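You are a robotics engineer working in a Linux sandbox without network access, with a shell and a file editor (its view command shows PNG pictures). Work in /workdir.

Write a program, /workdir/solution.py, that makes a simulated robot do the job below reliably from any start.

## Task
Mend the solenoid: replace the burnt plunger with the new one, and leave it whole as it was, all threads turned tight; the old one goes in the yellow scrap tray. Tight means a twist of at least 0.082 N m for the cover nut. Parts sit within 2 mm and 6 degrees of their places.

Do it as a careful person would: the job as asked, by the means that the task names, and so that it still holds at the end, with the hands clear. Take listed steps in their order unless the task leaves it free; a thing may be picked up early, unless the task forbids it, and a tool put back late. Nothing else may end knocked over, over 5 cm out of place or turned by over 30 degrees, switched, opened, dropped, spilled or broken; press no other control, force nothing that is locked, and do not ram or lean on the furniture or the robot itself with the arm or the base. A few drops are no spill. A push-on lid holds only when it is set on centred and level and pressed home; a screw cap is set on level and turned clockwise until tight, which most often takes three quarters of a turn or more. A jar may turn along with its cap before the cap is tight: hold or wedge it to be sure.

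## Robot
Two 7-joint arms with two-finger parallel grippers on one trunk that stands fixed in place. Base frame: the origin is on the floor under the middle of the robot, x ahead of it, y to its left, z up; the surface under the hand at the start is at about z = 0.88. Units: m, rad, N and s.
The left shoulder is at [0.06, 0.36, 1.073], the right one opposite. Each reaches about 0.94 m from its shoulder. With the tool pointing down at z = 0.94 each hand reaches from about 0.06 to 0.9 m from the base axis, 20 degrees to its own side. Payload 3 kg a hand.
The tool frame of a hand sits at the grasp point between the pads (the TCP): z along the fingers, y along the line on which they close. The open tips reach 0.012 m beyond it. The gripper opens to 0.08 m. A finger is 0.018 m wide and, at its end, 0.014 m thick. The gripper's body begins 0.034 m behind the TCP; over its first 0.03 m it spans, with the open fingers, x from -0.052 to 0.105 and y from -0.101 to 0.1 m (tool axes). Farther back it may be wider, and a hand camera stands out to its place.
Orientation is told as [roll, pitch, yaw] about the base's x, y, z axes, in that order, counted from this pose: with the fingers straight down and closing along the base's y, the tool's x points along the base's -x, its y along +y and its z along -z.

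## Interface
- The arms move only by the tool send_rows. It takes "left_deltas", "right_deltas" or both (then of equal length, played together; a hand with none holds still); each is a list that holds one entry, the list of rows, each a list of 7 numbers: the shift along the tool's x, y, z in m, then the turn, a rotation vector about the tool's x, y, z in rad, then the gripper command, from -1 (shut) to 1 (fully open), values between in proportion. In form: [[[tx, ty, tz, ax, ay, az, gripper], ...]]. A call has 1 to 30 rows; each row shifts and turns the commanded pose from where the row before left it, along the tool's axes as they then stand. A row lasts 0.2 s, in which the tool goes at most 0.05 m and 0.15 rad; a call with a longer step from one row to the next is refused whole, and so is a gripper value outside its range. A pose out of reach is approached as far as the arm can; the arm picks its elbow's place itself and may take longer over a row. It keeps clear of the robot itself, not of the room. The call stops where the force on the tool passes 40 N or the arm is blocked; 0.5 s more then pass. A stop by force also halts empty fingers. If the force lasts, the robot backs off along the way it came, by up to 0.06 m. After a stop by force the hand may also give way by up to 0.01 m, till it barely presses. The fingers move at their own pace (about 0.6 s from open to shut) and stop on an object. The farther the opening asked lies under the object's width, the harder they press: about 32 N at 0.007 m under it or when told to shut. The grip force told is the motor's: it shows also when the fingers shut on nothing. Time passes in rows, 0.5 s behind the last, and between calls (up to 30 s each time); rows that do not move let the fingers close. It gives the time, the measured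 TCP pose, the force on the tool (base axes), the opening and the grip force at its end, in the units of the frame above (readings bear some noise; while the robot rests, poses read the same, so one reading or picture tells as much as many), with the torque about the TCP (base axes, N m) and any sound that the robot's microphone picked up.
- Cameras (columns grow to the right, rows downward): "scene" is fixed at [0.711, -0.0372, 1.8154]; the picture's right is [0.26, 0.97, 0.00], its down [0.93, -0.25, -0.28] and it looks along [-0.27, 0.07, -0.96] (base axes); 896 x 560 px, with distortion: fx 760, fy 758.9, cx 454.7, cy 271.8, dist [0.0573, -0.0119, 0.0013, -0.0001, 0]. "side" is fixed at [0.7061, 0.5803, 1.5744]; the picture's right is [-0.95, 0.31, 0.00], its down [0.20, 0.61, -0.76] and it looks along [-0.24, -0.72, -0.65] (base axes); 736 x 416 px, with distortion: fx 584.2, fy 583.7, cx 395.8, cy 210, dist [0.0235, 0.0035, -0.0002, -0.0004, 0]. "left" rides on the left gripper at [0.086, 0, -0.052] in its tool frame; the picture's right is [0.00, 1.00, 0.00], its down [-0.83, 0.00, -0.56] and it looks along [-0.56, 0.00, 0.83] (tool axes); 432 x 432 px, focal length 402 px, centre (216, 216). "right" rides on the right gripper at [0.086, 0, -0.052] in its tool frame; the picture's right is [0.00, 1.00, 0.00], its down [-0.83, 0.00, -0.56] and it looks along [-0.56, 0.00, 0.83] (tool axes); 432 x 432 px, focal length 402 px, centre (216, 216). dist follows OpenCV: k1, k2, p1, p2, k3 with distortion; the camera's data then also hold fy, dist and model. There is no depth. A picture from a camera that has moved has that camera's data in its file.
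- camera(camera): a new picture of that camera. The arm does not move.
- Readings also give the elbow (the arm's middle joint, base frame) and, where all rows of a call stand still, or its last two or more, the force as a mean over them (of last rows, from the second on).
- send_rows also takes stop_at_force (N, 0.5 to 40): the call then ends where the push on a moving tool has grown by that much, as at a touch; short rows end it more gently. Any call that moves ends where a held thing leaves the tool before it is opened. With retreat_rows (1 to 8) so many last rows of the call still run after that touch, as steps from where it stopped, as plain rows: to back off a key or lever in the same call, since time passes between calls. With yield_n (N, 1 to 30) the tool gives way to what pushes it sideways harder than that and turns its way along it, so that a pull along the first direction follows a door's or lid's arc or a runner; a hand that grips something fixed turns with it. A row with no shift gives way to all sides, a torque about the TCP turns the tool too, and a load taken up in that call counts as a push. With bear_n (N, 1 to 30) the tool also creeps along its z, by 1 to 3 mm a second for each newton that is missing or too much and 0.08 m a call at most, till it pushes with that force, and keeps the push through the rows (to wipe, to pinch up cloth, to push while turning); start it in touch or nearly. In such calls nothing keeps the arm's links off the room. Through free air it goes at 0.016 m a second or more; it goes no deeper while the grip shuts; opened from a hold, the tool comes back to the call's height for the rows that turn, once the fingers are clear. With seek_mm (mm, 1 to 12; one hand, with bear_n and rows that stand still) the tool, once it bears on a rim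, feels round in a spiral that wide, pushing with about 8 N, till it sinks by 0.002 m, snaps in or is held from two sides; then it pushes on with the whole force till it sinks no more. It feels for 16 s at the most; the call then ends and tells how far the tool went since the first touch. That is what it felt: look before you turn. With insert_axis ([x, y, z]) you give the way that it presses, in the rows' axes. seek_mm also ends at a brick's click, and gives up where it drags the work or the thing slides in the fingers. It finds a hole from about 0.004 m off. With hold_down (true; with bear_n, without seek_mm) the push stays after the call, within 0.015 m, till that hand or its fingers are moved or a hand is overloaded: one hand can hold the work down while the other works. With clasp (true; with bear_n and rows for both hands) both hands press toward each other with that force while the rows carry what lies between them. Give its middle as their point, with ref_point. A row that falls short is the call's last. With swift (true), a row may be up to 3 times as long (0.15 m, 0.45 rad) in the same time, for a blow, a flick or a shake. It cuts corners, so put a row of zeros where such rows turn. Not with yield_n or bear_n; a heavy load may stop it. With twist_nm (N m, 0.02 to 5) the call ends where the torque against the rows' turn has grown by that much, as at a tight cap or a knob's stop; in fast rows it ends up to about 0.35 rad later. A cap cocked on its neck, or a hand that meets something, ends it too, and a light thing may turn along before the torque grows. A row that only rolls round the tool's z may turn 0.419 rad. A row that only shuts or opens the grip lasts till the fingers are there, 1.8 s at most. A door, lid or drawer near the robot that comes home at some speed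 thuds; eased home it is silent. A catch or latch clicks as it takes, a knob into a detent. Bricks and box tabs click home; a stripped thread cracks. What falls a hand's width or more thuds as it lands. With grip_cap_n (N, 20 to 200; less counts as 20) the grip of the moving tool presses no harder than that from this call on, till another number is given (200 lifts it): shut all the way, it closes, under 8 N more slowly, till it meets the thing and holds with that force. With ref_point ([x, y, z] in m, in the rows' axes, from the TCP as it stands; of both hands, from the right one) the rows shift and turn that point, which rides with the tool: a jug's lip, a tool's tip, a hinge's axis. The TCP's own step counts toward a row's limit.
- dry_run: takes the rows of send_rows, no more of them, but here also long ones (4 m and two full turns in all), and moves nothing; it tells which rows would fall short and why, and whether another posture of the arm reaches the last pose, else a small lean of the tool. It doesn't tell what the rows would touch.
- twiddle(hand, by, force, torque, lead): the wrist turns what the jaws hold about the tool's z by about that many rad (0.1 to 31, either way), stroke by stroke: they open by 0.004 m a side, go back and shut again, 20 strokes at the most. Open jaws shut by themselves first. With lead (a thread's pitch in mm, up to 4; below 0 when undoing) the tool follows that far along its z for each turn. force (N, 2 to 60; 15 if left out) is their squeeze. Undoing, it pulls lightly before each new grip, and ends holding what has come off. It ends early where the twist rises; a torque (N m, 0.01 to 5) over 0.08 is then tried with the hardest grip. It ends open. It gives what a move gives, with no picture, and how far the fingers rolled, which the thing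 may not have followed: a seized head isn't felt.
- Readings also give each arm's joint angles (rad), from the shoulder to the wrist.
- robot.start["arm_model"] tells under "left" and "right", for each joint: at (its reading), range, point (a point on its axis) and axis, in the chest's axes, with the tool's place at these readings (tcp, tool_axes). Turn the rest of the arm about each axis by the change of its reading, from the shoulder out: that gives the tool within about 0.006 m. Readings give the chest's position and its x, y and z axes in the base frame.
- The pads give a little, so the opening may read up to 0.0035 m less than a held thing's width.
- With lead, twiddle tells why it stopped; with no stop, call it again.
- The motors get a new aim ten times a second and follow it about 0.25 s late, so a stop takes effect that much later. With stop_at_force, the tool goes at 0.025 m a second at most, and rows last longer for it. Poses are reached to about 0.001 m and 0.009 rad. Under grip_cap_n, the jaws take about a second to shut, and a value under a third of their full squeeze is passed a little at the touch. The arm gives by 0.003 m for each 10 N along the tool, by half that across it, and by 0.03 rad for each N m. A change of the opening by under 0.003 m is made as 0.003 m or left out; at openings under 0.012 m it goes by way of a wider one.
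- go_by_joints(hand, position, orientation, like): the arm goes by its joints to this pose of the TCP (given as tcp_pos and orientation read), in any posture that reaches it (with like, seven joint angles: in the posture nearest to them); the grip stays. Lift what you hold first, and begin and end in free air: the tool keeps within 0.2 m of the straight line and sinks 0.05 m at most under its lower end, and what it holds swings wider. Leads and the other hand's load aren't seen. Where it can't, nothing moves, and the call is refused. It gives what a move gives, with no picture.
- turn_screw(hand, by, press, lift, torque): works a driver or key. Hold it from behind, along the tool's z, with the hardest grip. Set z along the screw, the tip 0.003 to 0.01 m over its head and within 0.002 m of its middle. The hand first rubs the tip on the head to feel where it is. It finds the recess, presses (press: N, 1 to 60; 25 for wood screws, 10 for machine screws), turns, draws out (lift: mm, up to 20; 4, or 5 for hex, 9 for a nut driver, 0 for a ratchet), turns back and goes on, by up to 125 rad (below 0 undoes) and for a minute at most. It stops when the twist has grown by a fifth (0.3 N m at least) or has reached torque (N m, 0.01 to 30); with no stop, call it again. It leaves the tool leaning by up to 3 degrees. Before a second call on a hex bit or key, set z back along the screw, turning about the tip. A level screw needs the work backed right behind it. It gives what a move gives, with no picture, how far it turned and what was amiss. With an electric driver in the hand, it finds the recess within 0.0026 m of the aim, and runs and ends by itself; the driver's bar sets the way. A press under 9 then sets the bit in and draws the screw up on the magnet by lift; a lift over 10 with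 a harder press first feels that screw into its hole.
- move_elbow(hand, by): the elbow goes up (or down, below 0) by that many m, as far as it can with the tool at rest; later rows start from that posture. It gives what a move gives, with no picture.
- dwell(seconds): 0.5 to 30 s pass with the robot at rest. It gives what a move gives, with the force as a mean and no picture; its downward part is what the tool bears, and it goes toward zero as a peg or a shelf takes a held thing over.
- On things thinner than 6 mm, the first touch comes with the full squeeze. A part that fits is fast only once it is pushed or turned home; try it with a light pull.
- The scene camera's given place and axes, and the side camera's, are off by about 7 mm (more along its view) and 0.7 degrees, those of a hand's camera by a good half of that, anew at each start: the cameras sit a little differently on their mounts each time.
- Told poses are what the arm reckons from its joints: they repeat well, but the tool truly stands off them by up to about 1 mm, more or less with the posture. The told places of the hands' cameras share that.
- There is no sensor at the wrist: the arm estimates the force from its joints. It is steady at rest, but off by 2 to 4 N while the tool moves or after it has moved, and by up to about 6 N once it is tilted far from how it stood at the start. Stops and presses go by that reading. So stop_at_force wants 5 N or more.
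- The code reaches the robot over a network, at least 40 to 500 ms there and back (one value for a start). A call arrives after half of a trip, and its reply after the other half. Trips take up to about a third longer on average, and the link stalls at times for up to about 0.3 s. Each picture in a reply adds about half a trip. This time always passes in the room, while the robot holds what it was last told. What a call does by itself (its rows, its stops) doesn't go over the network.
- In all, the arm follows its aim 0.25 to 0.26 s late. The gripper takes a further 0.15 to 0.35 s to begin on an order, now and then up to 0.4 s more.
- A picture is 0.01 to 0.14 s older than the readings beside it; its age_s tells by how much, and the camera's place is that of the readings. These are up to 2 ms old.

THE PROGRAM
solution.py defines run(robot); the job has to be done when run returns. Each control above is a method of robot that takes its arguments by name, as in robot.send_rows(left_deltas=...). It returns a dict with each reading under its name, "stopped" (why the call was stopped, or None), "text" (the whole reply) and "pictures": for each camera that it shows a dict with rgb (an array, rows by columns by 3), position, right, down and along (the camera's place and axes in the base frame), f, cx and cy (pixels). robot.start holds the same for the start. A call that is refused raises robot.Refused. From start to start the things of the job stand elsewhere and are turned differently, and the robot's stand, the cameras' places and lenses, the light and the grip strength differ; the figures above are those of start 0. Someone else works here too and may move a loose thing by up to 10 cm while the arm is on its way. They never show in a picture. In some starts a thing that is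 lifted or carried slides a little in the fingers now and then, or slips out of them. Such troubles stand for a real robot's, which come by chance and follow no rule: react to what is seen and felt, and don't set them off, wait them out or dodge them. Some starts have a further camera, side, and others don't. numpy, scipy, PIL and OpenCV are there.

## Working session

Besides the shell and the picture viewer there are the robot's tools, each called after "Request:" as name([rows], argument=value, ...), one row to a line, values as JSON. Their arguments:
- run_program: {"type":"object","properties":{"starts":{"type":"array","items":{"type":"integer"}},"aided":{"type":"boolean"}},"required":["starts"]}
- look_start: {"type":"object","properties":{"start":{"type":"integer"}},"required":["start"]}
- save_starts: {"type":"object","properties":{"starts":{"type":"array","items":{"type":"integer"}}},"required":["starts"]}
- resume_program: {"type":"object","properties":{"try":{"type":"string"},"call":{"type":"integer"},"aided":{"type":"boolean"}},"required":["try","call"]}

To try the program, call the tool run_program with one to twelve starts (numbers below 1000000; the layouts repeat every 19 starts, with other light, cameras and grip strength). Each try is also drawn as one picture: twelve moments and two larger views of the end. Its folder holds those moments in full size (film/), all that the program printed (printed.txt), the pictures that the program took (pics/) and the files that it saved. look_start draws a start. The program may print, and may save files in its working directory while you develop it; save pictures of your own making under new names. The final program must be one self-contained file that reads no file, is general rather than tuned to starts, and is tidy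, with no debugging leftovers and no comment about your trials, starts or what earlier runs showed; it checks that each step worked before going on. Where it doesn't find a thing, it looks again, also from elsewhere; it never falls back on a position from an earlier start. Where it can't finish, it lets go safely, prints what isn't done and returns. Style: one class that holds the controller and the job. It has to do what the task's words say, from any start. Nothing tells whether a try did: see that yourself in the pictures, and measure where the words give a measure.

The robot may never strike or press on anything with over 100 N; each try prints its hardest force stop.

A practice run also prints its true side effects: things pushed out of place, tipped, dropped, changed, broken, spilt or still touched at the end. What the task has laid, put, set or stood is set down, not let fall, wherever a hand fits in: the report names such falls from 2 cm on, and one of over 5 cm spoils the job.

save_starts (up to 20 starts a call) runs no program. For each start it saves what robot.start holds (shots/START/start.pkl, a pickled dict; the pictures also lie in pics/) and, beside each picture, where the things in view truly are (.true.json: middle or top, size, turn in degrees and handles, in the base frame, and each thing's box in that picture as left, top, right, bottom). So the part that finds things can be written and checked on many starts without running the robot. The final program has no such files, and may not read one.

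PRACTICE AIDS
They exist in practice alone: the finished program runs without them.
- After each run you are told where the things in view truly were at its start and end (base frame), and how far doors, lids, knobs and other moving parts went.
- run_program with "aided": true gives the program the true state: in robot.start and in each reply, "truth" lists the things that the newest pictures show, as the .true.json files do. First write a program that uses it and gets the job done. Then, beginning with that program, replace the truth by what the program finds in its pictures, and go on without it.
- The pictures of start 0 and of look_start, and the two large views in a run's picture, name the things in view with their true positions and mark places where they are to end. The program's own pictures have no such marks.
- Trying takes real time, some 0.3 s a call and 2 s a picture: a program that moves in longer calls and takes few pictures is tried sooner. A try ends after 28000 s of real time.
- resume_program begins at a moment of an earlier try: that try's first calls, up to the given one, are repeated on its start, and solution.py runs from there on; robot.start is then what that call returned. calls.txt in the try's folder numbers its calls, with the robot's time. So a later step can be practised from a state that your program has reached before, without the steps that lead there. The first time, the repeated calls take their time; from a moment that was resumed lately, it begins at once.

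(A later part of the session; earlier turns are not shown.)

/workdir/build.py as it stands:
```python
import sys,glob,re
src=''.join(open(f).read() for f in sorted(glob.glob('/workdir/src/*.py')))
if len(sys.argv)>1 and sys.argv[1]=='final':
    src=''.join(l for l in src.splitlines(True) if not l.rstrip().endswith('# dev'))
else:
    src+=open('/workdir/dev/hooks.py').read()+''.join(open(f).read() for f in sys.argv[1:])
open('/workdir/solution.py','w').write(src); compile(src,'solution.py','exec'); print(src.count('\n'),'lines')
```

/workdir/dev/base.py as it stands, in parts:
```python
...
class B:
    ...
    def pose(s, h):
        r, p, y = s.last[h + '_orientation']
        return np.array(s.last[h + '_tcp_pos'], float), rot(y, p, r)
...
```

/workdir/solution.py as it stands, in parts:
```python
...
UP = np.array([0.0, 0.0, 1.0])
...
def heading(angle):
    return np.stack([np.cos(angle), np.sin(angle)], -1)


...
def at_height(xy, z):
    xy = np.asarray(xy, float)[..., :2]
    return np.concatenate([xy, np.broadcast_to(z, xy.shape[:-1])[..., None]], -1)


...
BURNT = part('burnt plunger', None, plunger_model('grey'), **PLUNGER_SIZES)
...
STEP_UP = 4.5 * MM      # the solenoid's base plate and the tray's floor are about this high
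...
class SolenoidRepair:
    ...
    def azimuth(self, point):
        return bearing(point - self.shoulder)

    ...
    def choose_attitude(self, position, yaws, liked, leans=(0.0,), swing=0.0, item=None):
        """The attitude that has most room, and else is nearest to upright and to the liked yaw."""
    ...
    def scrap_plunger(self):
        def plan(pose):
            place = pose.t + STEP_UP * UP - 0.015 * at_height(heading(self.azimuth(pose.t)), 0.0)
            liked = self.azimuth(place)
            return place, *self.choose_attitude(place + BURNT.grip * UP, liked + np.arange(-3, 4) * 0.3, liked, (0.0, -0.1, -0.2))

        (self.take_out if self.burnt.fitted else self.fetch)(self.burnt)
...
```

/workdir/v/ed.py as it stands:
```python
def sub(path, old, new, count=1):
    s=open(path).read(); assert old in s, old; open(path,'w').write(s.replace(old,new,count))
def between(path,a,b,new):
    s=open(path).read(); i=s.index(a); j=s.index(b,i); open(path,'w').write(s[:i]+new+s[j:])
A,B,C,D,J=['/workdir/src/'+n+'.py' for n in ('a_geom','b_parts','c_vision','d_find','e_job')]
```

```bash
cd /workdir
cat src/c_vision.py
```

```text
# ---------------------------------------------------------------- pictures

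# hue, hue tolerance, least saturation, and a mix of R, G, B that is zero on any grey
COLOURS = {'blue': (220, 20, 0.45, (-1, 0, 1)), 'gold': (48, 12, 0.35, (0.5, 0.5, -1)),
           'red': (356, 14, 0.5, (1, -0.5, -0.5)), 'orange': (23, 10, 0.45, (1, 0, -1)),
           'yellow': (52, 10, 0.65, (0.5, 0.5, -1))}


def camera_pose(picture):
    axes = np.c_[picture['right'], picture['down'], picture['along']]
    return frame(picture['position'], Rotation.from_matrix(axes).as_matrix())


def make_view(picture, camera, tool=None, gap=0.0):
    """A picture made ready for measuring: no distortion, greys balanced, with the camera's pose."""
    f, cx, cy, rgb = picture['f'], picture['cx'] - 0.5, picture['cy'] - 0.5, picture['rgb']
    if picture.get('dist') is not None:
        lens = np.array([[f, 0, cx], [0, picture.get('fy', f), cy], [0, 0, 1]])
        rgb = cv2.undistort(rgb, lens, np.float64(picture['dist']), None, np.array([[f, 0, cx], [0, f, cy], [0, 0, 1]]))
    image = np.float32(rgb)
    some = image[::4, ::4].reshape(-1, 3)
    greys = some[(some.min(1) > 30) & (some.max(1) < 235) & (some.min(1) > 0.7 * some.max(1))]
    if len(greys) > 200:
        image /= np.median(greys / greys.mean(1, keepdims=True), 0)
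    image = cv2.GaussianBlur(image, (0, 0), 0.7)
    return Record(image=image, grey=image.mean(2), hsv=cv2.split(cv2.cvtColor(image / 255, cv2.COLOR_RGB2HSV)), maps={},
                  f=f, centre=np.array([cx, cy]), size=np.array(rgb.shape[1::-1]), camera=camera, tool=tool, gap=gap)


def colour_maps(view, colour):
    """How surely each pixel has this colour, and how strongly."""
    if colour not in view.maps:
        hue, tolerance, saturation, mix = COLOURS[colour]
        h, s, v = view.hsv
        sure = (np.clip((tolerance - np.abs(wrap(h - hue, 360))) / 4 + 0.5, 0, 1)
                * np.clip((s - saturation) / 0.15 + 0.5, 0, 1) * np.clip((v - 0.08) / 0.06, 0, 1))
        view.maps[colour] = np.float32(sure), view.image @ np.float32(mix)
    return view.maps[colour]


def project(view, points):
    local = inward(view.camera, points)
    return view.f * local[..., :2] / np.maximum(local[..., 2:], 1e-3) + view.centre


def unproject(view, pixels, z):
    ray = at_height((pixels - view.centre) / view.f, 1.0) @ view.camera.R.T
    return view.camera.t + ray * (z - view.camera.t[2]) / np.minimum(ray[..., 2:], -1e-3)


def inside(view, pixels, margin=5):
    return ((pixels > margin) & (pixels < view.size - 1 - margin)).all(-1)


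def sample(image, pixels):
    grid = np.float32(pixels).reshape(len(pixels), -1, 2)
    values = cv2.remap(image, grid, None, cv2.INTER_LINEAR, borderMode=cv2.BORDER_REPLICATE)
    return values.reshape(pixels.shape[:-1])


def finger_hulls(view):
    if view.tool is None:
        return []
    outline = ((-1, 13), (15.5, 13), (-1, -30), (20, -8), (40, -30))
    return [outward(view.tool, np.array([[x * MM, side * (view.gap / 2 + y * MM), z * MM]
                                         for x in (-9.5, 9.5) for y, z in outline])) for side in (-1, 1)]


def paint(view, hulls, canvas, value):
    for hull in hulls:
        cv2.fillConvexPoly(canvas, cv2.convexHull(np.int32(np.clip(project(view, hull), -9e3, 9e3))), value)
    return canvas


def image_normals(view, points, tangents, normals):
    pixels = project(view, points)
    along = project(view, points + 1e-4 * tangents) - pixels
    across = along[:, ::-1] * [1, -1] / (np.linalg.norm(along, axis=1, keepdims=True) + 1e-9)
    side = ((project(view, points + 1e-4 * normals) - pixels) * across).sum(1, keepdims=True)
    return pixels, across * np.sign(side)


def silhouette(solid, eye):
    """Points of a prism's outline as seen from eye, with their tangents and outward normals."""
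    near, far = solid.z[::-1] if eye[2] > np.mean(solid.z) else solid.z
    points, tangents, normals = [], [], []
    for number, loop in enumerate(solid.loops):
        tangent = at_height(np.roll(loop, -1, 0) - np.roll(loop, 1, 0), 0.0)
        tangent /= np.linalg.norm(tangent, axis=1, keepdims=True)
        normal = np.cross(tangent, UP)
        facing = ((eye[:2] - loop) * normal[:, :2]).sum(1) > 0
        points.append(at_height(loop, np.where(facing, far, near)))
        tangents.append(tangent)
        normals.append(normal)
        heights = np.arange(solid.z[0] + MM, solid.z[1] - MM, 1.2 * MM)
        for i in np.flatnonzero(facing != np.roll(facing, 1)) if number == 0 else []:
            points.append(at_height(np.tile(loop[i], (len(heights), 1)), heights))
            tangents.append(np.tile(UP, (len(heights), 1)))
            normals.append(np.tile(normal[i], (len(heights), 1)))
    return np.vstack(points), np.vstack(tangents), np.vstack(normals)


def model_edges(view, model, pose, hidden=()):
    """The model's visible colour edges, by colour: their points, pixels and normals (pointing off the colour)."""
    eye = inward(pose, view.camera.t)
    model = sorted(model, key=lambda s: (s.z[0] * np.sign(eye[2]), -apart(s.loops[0].mean(0), eye)))
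    ids = np.zeros(view.grey.shape, np.uint8)
    for number, solid in enumerate(model, 1):
        low, high = ([np.int32(16 * np.clip(project(view, outward(pose, at_height(loop, z))), -2e3, 2e3))
                      for loop in solid.loops] for z in solid.z)
        for a, b in zip(low, high):
            for wall in np.stack([a, np.roll(a, 1, 0), np.roll(b, 1, 0), b], 1):
                cv2.fillConvexPoly(ids, wall, number, cv2.LINE_8, 4)
        cv2.fillPoly(ids, high if eye[2] > solid.z[0] else low, number, cv2.LINE_8, 4)
    paint(view, [*hidden, *finger_hulls(view)], ids, 255)
    colours = np.array(['none'] + [solid.colour for solid in model] + ['none'] * (255 - len(model)))
    groups = {}
    for number, solid in enumerate(model, 1):
        if not solid.measured:
            continue
        points, tangents, normals = silhouette(solid, eye)
        pixels, across = image_normals(view, outward(pose, points), tangents @ pose.R.T, normals @ pose.R.T)
        own, near, far = (ids[tuple(np.clip(np.int32(pixels + step * across + 0.5), 0, view.size - 1).T[::-1])]
                          for step in (-1.5, 1.7, 3.5))
        free = inside(view, pixels) & (own == number) & (near < number) & (far < number)
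        for colour in COLOURS:
            if colour == solid.colour:
                keep, sign = free & (colours[near] != colour) & (colours[far] != colour), 1
            else:
                keep, sign = free & (colours[near] == colour) & (colours[far] == colour) & (solid.colour == 'steel'), -1
            if keep.any():
                groups.setdefault(colour, []).append(np.c_[points, pixels, sign * across][keep])
    return {colour: np.split(np.vstack(rows), [3, 5], axis=1) for colour, rows in groups.items()}


def strongest_step(slope, weight, offsets):
    """Per row, the offset of the peak of slope that weight favours, and whether there is one."""
    rows, last = np.arange(len(slope)), slope.shape[1] - 2
    best = np.clip((slope * weight).argmax(1), 1, last)
    found = (slope * weight)[rows, best] > 4
    for _ in range(2):
        best = np.clip(best + (slope[rows, best + 1] > slope[rows, best]) - (slope[rows, best - 1] > slope[rows, best]), 1, last)
    a, b, c = (slope[rows, best + step] for step in (-1, 0, 1))
    return offsets[best] + 0.25 * np.clip((a - c) / np.minimum(a - 2 * b + c, -1e-6), -1, 1), found & (b >= a) & (b >= c)


def match_edges(view, edges, reach):
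    """Seeks each model edge within reach pixels; gives the points, pixels and normals of those found."""
    offsets = np.arange(-reach - 2, reach + 2.1, 0.5)
    rows = [np.zeros((0, 7))]
    for colour, (points, pixels, normals) in edges.items():
        sure, strength = (sample(m, pixels[:, None] + offsets[:, None] * normals[:, None]) for m in colour_maps(view, colour))
        weight = sure[:, :-8] * (1.15 - sure[:, 8:]) * np.exp(-0.5 * (offsets[4:-4] / (reach + 1)) ** 2)
        shift, found = strongest_step(strength[:, 2:-6] - strength[:, 6:-2], weight, offsets[4:-4])
        rows.append(np.c_[points, pixels + shift[:, None] * normals, normals][found])
    return np.split(np.vstack(rows), [3, 5], axis=1)


def misfit(view, pose, matches):
    points, pixels, normals = matches
    return ((pixels - project(view, outward(pose, points))) * normals).sum(1)


def refine(view, model, guess, slack, reaches=(6, 3, 2, 2), hidden=(), start=None):
    """Fits the model's edges to the picture. slack is how far the pose may stray from guess (x, y, z, then turns).

    The pose comes back with its quality, the share of the visible edge points that lie on an edge in the picture.
    """
    pose, stiffness = start or guess, 1 / np.square(slack)
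    for reach in reaches:
        edges = model_edges(view, model, pose, hidden)
        matches = points, _, normals = match_edges(view, edges, reach)
        for _ in range(3):
            world = outward(pose, points)
            local = inward(view.camera, world)
            slope = (view.f / local[:, 2:] * np.c_[normals, -(normals * local[:, :2]).sum(1) / local[:, 2]]) @ view.camera.R.T
            jacobian = np.c_[slope, np.cross(world - pose.t, slope)]
            error = misfit(view, pose, matches)
            weighted = jacobian.T / (1 + (error / (0.35 * reach)) ** 2) ** 2
            strayed = np.r_[pose.t - guess.t, rotation_vector(pose.R @ guess.R.T)]
            step = np.linalg.solve(weighted @ jacobian + np.diag(stiffness), weighted @ error - stiffness * strayed)
            pose = frame(pose.t + step[:3], rotation(step[3:]) @ pose.R)
    visible = sum(len(group[0]) for group in edges.values())
    tolerance = np.maximum(1.2, 0.35 * MM * view.f / inward(view.camera, outward(pose, matches[0]))[:, 2])
    pose.quality = (np.abs(misfit(view, pose, matches)) < tolerance).sum() / max(visible, 40)
    pose.matches = matches
    return pose
```

```bash
cd /workdir; cat src/d_find.py
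```

```text
# ---------------------------------------------------------------- finding things

GOOD_FIT = 0.55


def standing_slack(kind, height=0.002):
    return np.array([0.01, 0.01, height, 1e-3, 1e-3, 0.2 if kind.period else 1e-3])


def line_up(view, kind, guess, hidden=(), reach=36):
    """Turns and shifts the model over the picture until its outline runs along the part's colour, then fits it."""
    shifts = np.dstack(np.meshgrid(*[np.arange(-reach, reach + 1, 2.0)] * 2)).reshape(-1, 1, 2)
    best, start = 0.0, None
    for yaw in np.arange(0, kind.period, np.pi / 21) if kind.period else [0.0]:
        pose = frame(guess.t, guess.R @ rotation(yaw * UP))
        score, count = np.zeros(len(shifts)), 0
        for colour, (_, pixels, normals) in model_edges(view, kind.model, pose, hidden).items():
            sure, pixels, normals = colour_maps(view, colour)[0], pixels[::2], normals[::2]
            score += (sample(sure, pixels + shifts - 2.5 * normals) - sample(sure, pixels + shifts + 2.5 * normals)).sum(1)
            count += len(pixels)
        if score.max() / max(count, 20) > best:
            best, middle = score.max() / max(count, 20), outward(pose, kind.centre * UP)
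            moved = unproject(view, project(view, middle) + shifts[score.argmax(), 0], middle[2])
            start = frame(pose.t + moved - middle, pose.R)
    return start and refine(view, kind.model, start, standing_slack(kind), hidden=hidden)


def colour_places(view, kind, table):
    """Where on the table there are patches of the part's colour and of about its size, the likeliest first."""
    mask = cv2.morphologyEx(np.uint8(colour_maps(view, kind.colour)[0] > 0.5), cv2.MORPH_CLOSE, np.ones((3, 3)))
    _, _, stats, centres = cv2.connectedComponentsWithStats(mask)
    points = unproject(view, centres[1:], table + kind.centre)
    area = stats[1:, cv2.CC_STAT_AREA] * (inward(view.camera, points)[:, 2] / view.f) ** 2
    share = area / max(cv2.contourArea(np.float32(solid.loops[0])) for solid in kind.model if solid.colour == kind.colour)
    return [at_height(points[i], table) for i in np.argsort(np.abs(np.log(share / 0.8)))[:6]
            if 0.1 < share[i] < 6 and stats[i + 1, cv2.CC_STAT_AREA] > 60]


def find_part(view, kind, table, hidden=()):
    """The poses in which such a part may stand on the table, the best fit first."""
    fits = [line_up(view, kind, frame(place), hidden) for place in colour_places(view, kind, table)]
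    return sorted((fit for fit in fits if fit), key=lambda fit: -fit.quality)


def track(view, kind, pose, hidden=()):
    """The part's pose if it stands about where it did, with its yaw counted on from the old one."""
    fit = refine(view, kind.model, pose, standing_slack(kind), (10, 6, 3, 2), hidden)
    if fit.quality < GOOD_FIT:
        fit = line_up(view, kind, pose, hidden)
    # Less evidence will do for a thing that is just where it was.
    is_good = fit and fit.quality >= (GOOD_FIT if apart(fit.t, pose.t) > 2 * MM else 0.7 * GOOD_FIT)
    return counted_on(fit, pose, kind) if is_good else None


def counted_on(fit, old, kind):
    turn = yaw_of(old) - yaw_of(fit)
    pose = upright(fit.t, yaw_of(old) - (wrap(turn, kind.period) if kind.period else 0.0))
    pose.quality = fit.quality
    return pose


def hull(kind, pose):
    return outward(pose, np.vstack([at_height(solid.loops[0], z) for solid in kind.model for z in solid.z]))


def middle_of(kind, pose):
    return outward(pose, kind.height / 2 * UP)


NUT_CELL = 0.2 * MM


def plane_patch(view, pose, half, cell):
    """The log brightness of a square of the pose's xy plane; rows run along its x."""
    marks = np.arange(-round(half / cell), round(half / cell) + 1) * cell
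    pixels = project(view, outward(pose, at_height(np.dstack(np.meshgrid(marks, marks, indexing='ij')), 0.0)))
    return np.float32(np.log(sample(view.grey, pixels) + 15)), marks, pixels


def nut_pattern(cell):
    """A nut's end face, with the camera toward the last rows: a dark hole, a light ring and a gleaming chamfer."""
    marks = np.arange(-round(7 * MM / cell), round(7 * MM / cell) + 1) * cell / MM
    x, y = np.meshgrid(marks, marks, indexing='ij')
    r = np.hypot(x, y) + 1e-6
    pattern = np.select([r < 3.25, r < 5.0, r < 6.2], [-1.0, 0.45, 0.2 + 0.7 * np.maximum(x / r, 0)], 0.0)
    return cv2.GaussianBlur(np.float32(pattern), (0, 0), max(0.3 * MM / cell, 0.5))


def facing_camera(view, point):
    return upright(point, bearing(view.camera.t - point))


def nut_near(view, top, reach):
    """The middle of the upper face of a standing nut within reach of top, and how well it fits the pattern."""
    plane, pattern = facing_camera(view, top), nut_pattern(NUT_CELL)
    patch, marks, _ = plane_patch(view, plane, reach + 7 * MM, NUT_CELL)
    score = cv2.matchTemplate(patch, pattern, cv2.TM_CCOEFF_NORMED)
    peak = np.array(np.unravel_index(score.argmax(), score.shape)) + len(pattern) // 2
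    return outward(plane, at_height(marks[peak], 0.0)), score.max()


def nut_yaw(view, top):
    """The direction of a corner of a standing nut, from its six sides and the edges between them."""
    def contrast(points, tangents, normals):
        pixels, across = image_normals(view, points, tangents, normals)
        return np.log((sample(view.grey, (pixels + across)[None]) + 15) / (sample(view.grey, (pixels - across)[None]) + 15)).mean()

    def score(yaw):
        toward, total, steps = bearing(view.camera.t - top), 0.0, np.linspace(-1, 1, 7)[:, None]
        for corner in yaw + np.arange(6) * TURN / 6:
            out, side = at_height(heading(corner), 0.0), at_height(heading(corner + TURN / 12), 0.0)
            if np.cos(corner - toward) > -0.45:
                total += abs(contrast(top + 6.85 * MM * out + (3 * steps - 5.5) * MM * UP, UP, at_height(heading(toward + np.pi / 2), 0.0))) ** 0.5
            if np.cos(corner + TURN / 12 - toward) < 0:
                total += abs(contrast(top + (6 * side + 2.6 * steps * np.cross(UP, side) - 0.4 * UP) * MM, np.cross(UP, side), side)) ** 0.5
        return total

    return max(np.arange(0, TURN / 6, TURN / 144), key=score)


# ---------------------------------------------------------------- things that have fallen or been moved

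GOOD_EDGES, GOOD_OVERLAP = 0.26, 0.75
STEP_UP = 4.5 * MM      # the solenoid's base plate and the tray's floor are about this high


def changed_places(before, after, cells, bare, known):
    """The middles of the patches of bare table that differ between two like views, apart from the hulls of known things."""
    shades, shown = [], bare
    for view in (before, after):
        pixels = project(view, cells)
        shades.append(sample(cv2.GaussianBlur(np.log(view.image[..., 2] + 20), (0, 0), 1), pixels))
        unhidden = cv2.erode(paint(view, known + finger_hulls(view), np.ones_like(view.grey), 0), np.ones((11, 11)))
        shown = shown & inside(view, pixels, 8) & (sample(unhidden, pixels) > 0.5)
    if not shown.any():
        return []
    change = shades[1] - shades[0]
    change = cv2.GaussianBlur(np.abs(change - np.median(change[shown])) * shown, (0, 0), 1.5)
    count, labels = cv2.connectedComponents(cv2.dilate(np.uint8(change > 0.13), np.ones((3, 3))))
    return [np.average(cells[labels == label], 0, change[labels == label] ** 2) for label in range(1, count)]


def wires(kind):
    """Points on the model's edges, their tangents, the normals of the two faces that meet there, and their groups.

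    The rims of each prism make one group and its sides another, so that one long edge in a picture counts for little.
    """
    rows = []
    for number, solid in enumerate(solid for solid in kind.model if solid.colour != 'steel'):
        for hole, loop in enumerate(solid.loops):
            along = at_height(np.roll(loop, -1, 0) - loop, 0.0)
            along /= np.linalg.norm(along, axis=1, keepdims=True)
            side, up, group = np.cross(along, UP), np.tile(UP, (len(loop), 1)), np.full(len(loop), 3 * number)
            for z, end in zip(solid.z, (-up, up)):
                middles = at_height((loop + np.roll(loop, -1, 0)) / 2, z)
                rows.append(np.c_[middles, along, end, end / 2 if hole else side, group + min(hole, 1)])
            for z in [] if hole or np.ptp(solid.z) < 5 * MM else np.arange(solid.z[0] + 0.6 * MM, solid.z[1], 1.4 * MM):
                rows.append(np.c_[at_height(loop, z), up, side, np.roll(side, 1, 0), group + 2])
    return np.split(np.vstack(rows), [3, 6, 9, 12], axis=1)


def edge_scores(view, edges, pose, blur, shifts=np.zeros((1, 3))):
    """How well the picture's edges run along the model's, for each shift of the pose."""
    points, tangents, first, second, groups = edges
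    front = [((inward(pose, view.camera.t) - points) * normals).sum(1) > 0 for normals in (first, second)]
    shown = np.where((first * second).sum(1) < 0.7, front[0] | front[1], front[0] != front[1])
    points, tangents = outward(pose, points[shown]), tangents[shown] @ pose.R.T
    pixels, across = image_normals(view, points, tangents, np.cross(tangents, points - view.camera.t))
    middle = points.mean(0)
    if blur not in view.maps:
        shade = cv2.GaussianBlur(np.log(view.image[..., 2] + 15), (0, 0), blur * view.f / np.linalg.norm(middle - view.camera.t))
        view.maps[blur] = np.float32(np.gradient(shade))
    spots = pixels + (project(view, middle + shifts) - project(view, middle))[:, None]
    down, right = (sample(slope, spots) for slope in view.maps[blur])
    steep, along = np.abs(right * across[:, 0] + down * across[:, 1]), np.abs(right * across[:, 1] - down * across[:, 0])
    members = groups[shown] == np.unique(groups[shown])
    return (steep - along) / (steep + along + 0.01) @ (members / members.sum(0)).mean(1)


def tilted(centre, height, tilt, way, yaw=0.0):
    """A pose whose axis leans the way given and passes through centre at this height."""
    axes = rotation((way + np.pi / 2) * UP) @ rotation([tilt, 0, 0]) @ rotation(yaw * UP)
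    return frame(centre - height * axes[:, 2], axes)


def polish(score, kind, pose, steps):
    """Nudges and tilts the pose, in ever finer steps, for as long as score(pose, step) rises; that is its quality."""
    for step in steps:
        best, before = score(pose, step), -np.inf
        while best > before + 1e-4:
            before = best
            for nudge in np.r_[np.eye(6), -np.eye(6)] * step:
                axes = pose.R @ rotation(nudge[3:] / kind.radius)
                trial = frame(middle_of(kind, pose) + nudge[:3] - axes[:, 2] * kind.height / 2, axes)
                pose, best = max((pose, best), (trial, score(trial, step)), key=lambda pair: pair[1])
    pose.quality = best
    return pose


def fit_by_edges(views, kind, place):
    """The pose near a place in which a nut or a plunger, standing or lying, fits the edges in all the views best."""
    edges, step = wires(kind), 1.3 * MM
    marks = np.arange(-0.025 - kind.height / 4, 0.025 + kind.height / 4, step)
    shifts = np.stack(np.meshgrid(marks, marks, [0.0, STEP_UP]), -1).reshape(-1, 3)

    def settle(poses):
        scores = np.mean([[edge_scores(view, edges, pose, step / 2, shifts) for pose in poses] for view in views], 0)
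        turned, shifted = np.unravel_index(scores.argmax(), scores.shape)
        return polish(lambda pose, step: np.mean([edge_scores(view, edges, pose, step / 2) for view in views]),
                      kind, frame(poses[turned].t + shifts[shifted], poses[turned].R), (step, 0.6 * MM, 0.25 * MM))

    standing = [upright(place, yaw) for yaw in np.arange(0, kind.period or 0.1, 0.2)]
    lying = [tilted(place + kind.lying * UP, kind.height / 2, kind.tilt, way) for way in np.arange(0, TURN, 0.2)]
    return max(settle(standing), settle(lying), key=lambda pose: pose.quality)


def stamp(view, kind, pose):
    """The pixels that the part covers: the end faces of its prisms and the round cores between them."""
    canvas = np.zeros(view.grey.shape, np.uint8)
    for solid in kind.model:
        core = apart(solid.loops[0], (0, 0)).min() * circle(1.0)
        paint(view, [outward(pose, np.vstack([at_height(core, z) for z in solid.z]))], canvas, 1)
        for z in solid.z:
            cv2.fillPoly(canvas, [np.int32(16 * project(view, outward(pose, at_height(solid.loops[0], z))))], 1, cv2.LINE_8, 4)
    return canvas > 0


def fit_by_colour(views, kind, place, solenoid, table):
    """The pose near a place, at any tilt, in which a part of one colour covers that colour in all the views best."""
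    marks = np.arange(-0.06, 0.061, 0.003)
    grid = at_height(place, table + 0.06) + np.stack(np.meshgrid(marks, marks, marks), -1)
    masks = [colour_maps(view, kind.colour)[0] for view in views]
    votes = 1.0 * ((grid[..., 2] < table + 0.035) | (apart(grid, solenoid.t) < 0.05))
    for view, mask in zip(views, masks):
        votes *= sample(cv2.GaussianBlur(mask, (0, 0), kind.radius / MM), project(view, grid)) * inside(view, project(view, grid))
    centre = grid.reshape(-1, 3)[votes.argmax()]
    hidden = [hull(OPEN, solenoid)] if centre[2] < table + 0.035 else []
    others = [paint(view, hidden + finger_hulls(view), 1 - mask, 0) for view, mask in zip(views, masks)]
    around = centre + np.vstack([at_height(1.4 * kind.radius * circle(1.0), z) for z in (-0.012, 0.012)])
    masks = [mask * paint(view, [around], np.zeros_like(mask), 1) for view, mask in zip(views, masks)]

    def overlap(pose, _step=None):
        shares = []
        for view, mask, other in zip(views, masks, others):
            covered = stamp(view, kind, pose)
            shares.append(mask[covered].sum() / (mask.sum() + other[covered].sum() + 1))
        clearance = hull(kind, pose)[:, 2].min() - table
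        return np.mean(shares) - 20 * max(-clearance - MM, 0) - 5 * np.clip(clearance - MM, 0, 0.015) * bool(hidden)

    def settle(tilt):
        starts = [tilted(centre, kind.centre, tilt, way, yaw) for way in np.arange(0, TURN, 0.7 / max(np.sin(tilt), 0.01))
                  for yaw in np.arange(0, kind.period or 0.1, 0.35)]
        for start in starts:
            start.t[2] += max(table - hull(kind, start)[:, 2].min(), 0.0)
        return polish(overlap, kind, max(starts, key=overlap), (4 * MM, 2 * MM, MM, 0.5 * MM))

    edges = wires(kind)
    fits = [settle(tilt) for tilt in np.linspace(0, np.pi, 9)]
    return max(fits, key=lambda fit: fit.quality + 0.2 * np.mean([edge_scores(view, edges, fit, 0.6 * MM) for view in views]))


def shows_orange(views, pose):
    """Whether the plunger in this pose has the new one's disc."""
    rim = outward(pose, at_height(circle(17) * MM, 38.4 * MM))
    return np.mean([sample(colour_maps(view, 'orange')[0], project(view, rim)[None]) for view in views]) > 0.35


# ---------------------------------------------------------------- the hand camera's mount

def finger_marks(gap):
    """Points on the fingers in tool axes, and the normals of their edges: pad against backing, and the tips."""
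    seams = [[8.5, side * (gap / 2 / MM + 9.44), z, 0, side, 0] for side in (-1, 1) for z in np.linspace(-4, 8, 10)]
    tips = [[8.5, side * (gap / 2 / MM + y), 10.45, 0, 0, 1] for side in (-1, 1) for y in np.linspace(3, 12.5, 10)]
    marks = np.array(seams + tips)
    return marks[:, :3] * MM, marks[:, 3:]


def finger_slopes(view, mount, shifts, offsets):
    """For each shift of the mount and each finger mark, the steepness of the picture at these offsets across the edge."""
    points, normals = finger_marks(view.gap)
    held = Record(**{**vars(view), 'camera': mount})
    _, across = image_normals(held, points, np.cross(normals, [1, 0, 0]), normals)
    pixels = project(held, points - shifts[:, None])
    spots = pixels[:, :, None] + offsets[:, None] * across[:, None]
    slope = sample(view.grey, spots + across[:, None]) - sample(view.grey, spots - across[:, None])
    return np.where(normals[:, 2:] > 0, np.abs(slope), slope) * inside(view, pixels)[..., None], pixels, across


def mount_by_fingers(views, mount):
    """Shifts the mount until the fingers appear where they are in all the pictures."""
    for span, count in ((0.012, 25), (0.0012, 13)):
        shifts = np.stack(np.meshgrid(*[np.linspace(-span, span, count)] * 3), -1).reshape(-1, 3)
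        slopes = [finger_slopes(view, mount, shifts, np.arange(-1.0, 2) * (span > 0.005) * 1.5)[0].max(2) for view in views]
        mount = frame(mount.t + shifts[np.sqrt(np.clip(slopes, 0, 60)).sum((0, 2)).argmax()], mount.R)
    return mount


def mount_by_solenoid(views, fits, mount):
    """Adjusts the mount so that the fingers and the solenoid agree in all views; gives the mount and the solenoid."""
    fingers, offsets = [], np.arange(-3, 3.1, 0.5)
    for view in views:
        slope, pixels, across = finger_slopes(view, mount, np.zeros((1, 3)), offsets)
        shift, found = strongest_step(slope[0], 0.4, offsets)
        fingers.append((finger_marks(view.gap)[0][found], (pixels[0] + shift[:, None] * across)[found], across[found]))

    def unpack(x):
        return compose(mount, frame(x[:3], rotation(x[3:6]))), upright(fits[0].t + x[6:9], yaw_of(fits[0]) + x[9])

    def errors(x):
        trial, solenoid = unpack(x)
        parts = [x[:3] / 0.003, x[3:6] / 0.006, x[10:] / (0.25 * MM)]
        for view, fit, marks, stray in zip(views, fits, fingers, x[10:].reshape(-1, 3)):
            seen = Record(**{**vars(view), 'camera': compose(view.tool, trial)})
            turned = upright(solenoid.t + stray, yaw_of(fit) + wrap(yaw_of(solenoid) - yaw_of(fit), TURN / 3))
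            pixels = np.r_[misfit(seen, turned, fit.matches), misfit(seen, view.tool, marks) / 0.7]
            parts.append(pixels / (1 + (pixels / 1.5) ** 2) ** 0.25)
        return np.concatenate(parts)

    return unpack(least_squares(errors, np.zeros(10 + 3 * len(views)), x_scale=MM).x)


# ---------------------------------------------------------------- free room on the table

MAP_CELL = 2 * MM


def map_value(layer, corner, points):
    return sample(np.float32(layer), ((points[..., :2] - corner) / MAP_CELL)[..., ::-1])


def bare_table(views, cells):
    """The cells that are grey and look alike from one view to the next, and for each view those it shows so."""
    grains, seen, grey = [], [], []
    for view in views:
        pixels = project(view, cells)
        shade = sample(cv2.GaussianBlur(np.log(view.grey + 10), (0, 0), 0.7), pixels)
        grains.append(shade - cv2.GaussianBlur(shade, (0, 0), 3))
        unhidden = cv2.erode(paint(view, finger_hulls(view), np.ones_like(view.grey), 0), np.ones((15, 15)))
        seen.append(inside(view, pixels, 8) & (sample(unhidden, pixels) > 0.5))
        grey.append(sample(view.hsv[1], pixels) < 0.22)
    votes, voters = np.zeros((2, len(views), *cells.shape[:2]), np.float32)
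    for i in range(len(views)):
        for j in range(max(i - 3, 0), i):
            both, energy = (cv2.GaussianBlur(m, (0, 0), 4) for m in (2 * grains[i] * grains[j], grains[i] ** 2 + grains[j] ** 2))
            votes[[i, j]] += seen[i] & seen[j] & grey[i] & grey[j] & (both > 0.55 * energy)
            voters[[i, j]] += seen[i] & seen[j]
    bare = cv2.medianBlur(np.uint8(votes.sum(0) > 0.45 * voters.sum(0)), 5)
    bare = cv2.morphologyEx(bare, cv2.MORPH_OPEN, np.ones((9, 9))) > 0
    return bare, bare & (votes > 0)


def map_table(views, table, centre, half=0.5):
    """For each cell, the bare room round it and the height above which some view looks through to bare table."""
    marks = np.arange(-half, half, MAP_CELL)
    cells = at_height(np.dstack(np.meshgrid(marks, marks, indexing='ij')) + centre[:2], table)
    corner = cells[0, 0, :2]
    bare, shown = bare_table(views, cells)
    # What lies between the robot and the table's near edge is open air.
    sector = np.int32((np.arctan2(cells[..., 1], cells[..., 0]) + np.pi) / 0.02)
    distance, edge = apart(cells, np.zeros(2)), np.full(sector.max() + 1, np.inf)
    np.minimum.at(edge, sector[bare], distance[bare])
    air = (distance < edge[sector] + 0.01) & np.isfinite(edge[sector])
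    heights = np.full(bare.shape, 0.2, np.float32)
    for level in (0.115, 0.09, 0.045):
        for view, mask in zip(views, shown):
            eye = view.camera.t
            behind = eye + (cells - eye) * (eye[2] - table) / (eye[2] - table - level)
            heights[map_value(mask, corner, behind) > 0.5] = level
    heights[bare | air] = 0.0
    room = cv2.distanceTransform(np.pad(np.uint8(bare), 1), cv2.DIST_L2, 5)[1:-1, 1:-1] * MAP_CELL
    return Record(cells=cells, corner=corner, room=room, heights=cv2.medianBlur(heights, 5))
```

```bash
cd /workdir; cat > /tmp/e1.py <<'EOF'
exec(open('v/ed.py').read())
sub(J, '''            place = pose.t + STEP_UP * UP - 0.015 * at_height(heading(self.azimuth(pose.t)), 0.0)
            liked = self.azimuth(place)
            return place, *self.choose_attitude(place + BURNT.grip * UP, liked + np.arange(-3, 4) * 0.3, liked, (0.0, -0.1, -0.2))
''', '''            liked = self.azimuth(pose.t)
            place = pose.t + at_height(-0.015 * heading(liked), STEP_UP)
            yaws, leans = liked + 0.3 * np.arange(-3, 4), -0.1 * np.arange(7)
            return place, *self.choose_attitude(place + BURNT.grip * UP, yaws, liked, leans)
''')
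EOF
python /tmp/e1.py; python build.py final; wc -l solution.py; awk 'length>120' solution.py | wc -l; awk 'length>125' solution.py | wc -l;  awk 'length>125 {print FILENAME": "FNR": "$0}' src/*.py | grep -v "# dev"
```

```text
1658 lines
1658 solution.py
43
24
src/b_parts.py: 89: NUT = part('cover nut', None, [prism('grey', 0, 11, evenly(6.8 * heading(np.arange(7) * TURN / 6), 30), circle(3.25))], TURN / 6,
src/c_vision.py: 143:         best = np.clip(best + (slope[rows, best + 1] > slope[rows, best]) - (slope[rows, best - 1] > slope[rows, best]), 1, last)
src/c_vision.py: 153:         sure, strength = (sample(m, pixels[:, None] + offsets[:, None] * normals[:, None]) for m in colour_maps(view, colour))
src/c_vision.py: 177:             slope = (view.f / local[:, 2:] * np.c_[normals, -(normals * local[:, :2]).sum(1) / local[:, 2]]) @ view.camera.R.T
src/d_find.py: 107:         return np.log((sample(view.grey, (pixels + across)[None]) + 15) / (sample(view.grey, (pixels - across)[None]) + 15)).mean()
src/d_find.py: 114:                 total += abs(contrast(top + 6.85 * MM * out + (3 * steps - 5.5) * MM * UP, UP, at_height(heading(toward + np.pi / 2), 0.0))) ** 0.5
src/d_find.py: 116:                 total += abs(contrast(top + (6 * side + 2.6 * steps * np.cross(UP, side) - 0.4 * UP) * MM, np.cross(UP, side), side)) ** 0.5
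src/d_find.py: 172:         shade = cv2.GaussianBlur(np.log(view.image[..., 2] + 15), (0, 0), blur * view.f / np.linalg.norm(middle - view.camera.t))
src/d_find.py: 225:             cv2.fillPoly(canvas, [np.int32(16 * project(view, outward(pose, at_height(solid.loops[0], z))))], 1, cv2.LINE_8, 4)
src/d_find.py: 236:         votes *= sample(cv2.GaussianBlur(mask, (0, 0), kind.radius / MM), project(view, grid)) * inside(view, project(view, grid))
src/d_find.py: 260:     return max(fits, key=lambda fit: fit.quality + 0.2 * np.mean([edge_scores(view, edges, fit, 0.6 * MM) for view in views]))
src/d_find.py: 345:             both, energy = (cv2.GaussianBlur(m, (0, 0), 4) for m in (2 * grains[i] * grains[j], grains[i] ** 2 + grains[j] ** 2))
src/e_job.py: 9:                     for z in (-0.034, -0.08, -0.15) if (x < 0.055 or abs(y) < 0.045) and (z > -0.1 or np.hypot(x, y) < 0.07)])
src/e_job.py: 10: FINGER = np.array([[x, y, z] for x in (-0.009, 0.009) for y, z in ((0.002, 0.01), (0.014, 0.01), (0.018, -0.008), (0.028, -0.02))])
src/e_job.py: 140:             if self.held and (self.readings['left_finger_gap'] < self.held.kind.width - 3 * MM or 'left the tool' in (stopped or '')):
src/e_job.py: 204:         found = [(self.solenoid.pose.t, radius, height) for radius, height in ((0.058, 0.058), (0.038, 0.083), (0.028, 0.099))]
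src/e_job.py: 221:         known = [(points[:, 2] < height) & (apart(points, middle) < radius) for middle, radius, height in self.obstacles(item)]
src/e_job.py: 255:                 hands.append((grasp, self.azimuth(grasp) + ROLL_MIDDLE + wrap(way - self.azimuth(grasp) - ROLL_MIDDLE), RIGHTING))
src/e_job.py: 583:             outcome, crowding = grasp_outcome(kind, pose, *option), self.crowding(leaning_grasp(kind, pose, *option), *option, item)
src/e_job.py: 590:         if item.kind.colour and self.is_standing(item) and not self.see(item, self.look_at(middle_of(item.kind, item.pose), 0.2)):
src/e_job.py: 634:         return self.lower(position + 0.016 * UP, yaw, lean) < 0.004 and self.lower(position - 0.006 * UP, yaw, lean, 0.002) < 0.018
src/e_job.py: 646:         if not (self.travel(self.resting_grasp(place, yaw, held.lean), yaw, held.lean) and self.touch_down(place, yaw, held.lean)):
src/e_job.py: 656:         if item.kind.upturned or not (held.stands and self.see(item, self.look_at(place, 0.2) if held.lean else self.look())):
src/e_job.py: 804:         stroke = [row(SHUT)] + 3 * [row(SHUT, turn=roll)] + [row(NUT.opening)] + 3 * [row(NUT.opening, turn=np.negative(roll))]
```

```bash
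cd /workdir; awk 'length>120 && length<=125 {print FILENAME": "FNR": "$0}' src/*.py | grep -v "# dev"; cat build.py
```

```text
src/b_parts.py: 72:     return Record(name=name, colour=colour, model=model, period=period, tilt=tilt, leeway=leeway, portable='grip' in sizes,
src/c_vision.py: 145:     return offsets[best] + 0.25 * np.clip((a - c) / np.minimum(a - 2 * b + c, -1e-6), -1, 1), found & (b >= a) & (b >= c)
src/d_find.py: 20:             score += (sample(sure, pixels + shifts - 2.5 * normals) - sample(sure, pixels + shifts + 2.5 * normals)).sum(1)
src/d_find.py: 35:     share = area / max(cv2.contourArea(np.float32(solid.loops[0])) for solid in kind.model if solid.colour == kind.colour)
src/d_find.py: 129:     """The middles of the patches of bare table that differ between two like views, apart from the hulls of known things."""
src/d_find.py: 176:     steep, along = np.abs(right * across[:, 0] + down * across[:, 1]), np.abs(right * across[:, 1] - down * across[:, 0])
src/d_find.py: 252:         starts = [tilted(centre, kind.centre, tilt, way, yaw) for way in np.arange(0, TURN, 0.7 / max(np.sin(tilt), 0.01))
src/d_find.py: 280:     """For each shift of the mount and each finger mark, the steepness of the picture at these offsets across the edge."""
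src/d_find.py: 294:         slopes = [finger_slopes(view, mount, shifts, np.arange(-1.0, 2) * (span > 0.005) * 1.5)[0].max(2) for view in views]
src/e_job.py: 133:         return self.stretch(position, yaw, lean) < 1 and abs(yaw - self.azimuth(position) - ROLL_MIDDLE) + roll < ROLL_SPAN
src/e_job.py: 166:         return self.send(rows_through(start, [frame(start.t + z * UP, start.R) for z in heights], self.opening), **options)
src/e_job.py: 198:         self.readings = self.robot.send_rows(right_deltas=[rows_through(start, goals, self.readings['right_finger_gap'])])
src/e_job.py: 213:         """How many points of the hand may dip into something at this pose, with the fingers round the item if one is given.
src/e_job.py: 355:             yield from (place for place in colour_places(view, item.kind, self.table) if apart(place, self.shoulder) < 0.9)
src/e_job.py: 436:                                               (0.15, 0.0, 0.0, 0.019), (0.15, -1.5, 0.0, 0.052), (0.15, -3.0, 0.0, 0.019)):
src/e_job.py: 554:             self.crowding(grasp, yaw, 0.0, item) < 30 for yaw, _ in self.attitudes(grasp, self.upright_yaws(item), [0.0]))
src/e_job.py: 586:             return (np.sqrt(crowding) + 12 * barred + left_over + 100 * (abs(outcome.slant) > 1.65 and not kind.upturned)
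src/e_job.py: 652:             self.move(self.tool().t + at_height(np.sign(held.lean) * DRAG * heading(yaw), -0.006), yaw, held.lean, 0.003)
src/e_job.py: 885:         share = sample(colour_maps(view, 'yellow')[0], project(view, self.carried().t + at_height(around, 0.0))[None]).mean()
import sys,glob,re
src=''.join(open(f).read() for f in sorted(glob.glob('/workdir/src/*.py')))
if len(sys.argv)>1 and sys.argv[1]=='final':
    src=''.join(l for l in src.splitlines(True) if not l.rstrip().endswith('# dev'))
else:
    src+=open('/workdir/dev/hooks.py').read()+''.join(open(f).read() for f in sys.argv[1:])
open('/workdir/solution.py','w').write(src); compile(src,'solution.py','exec'); print(src.count('\n'),'lines')
```

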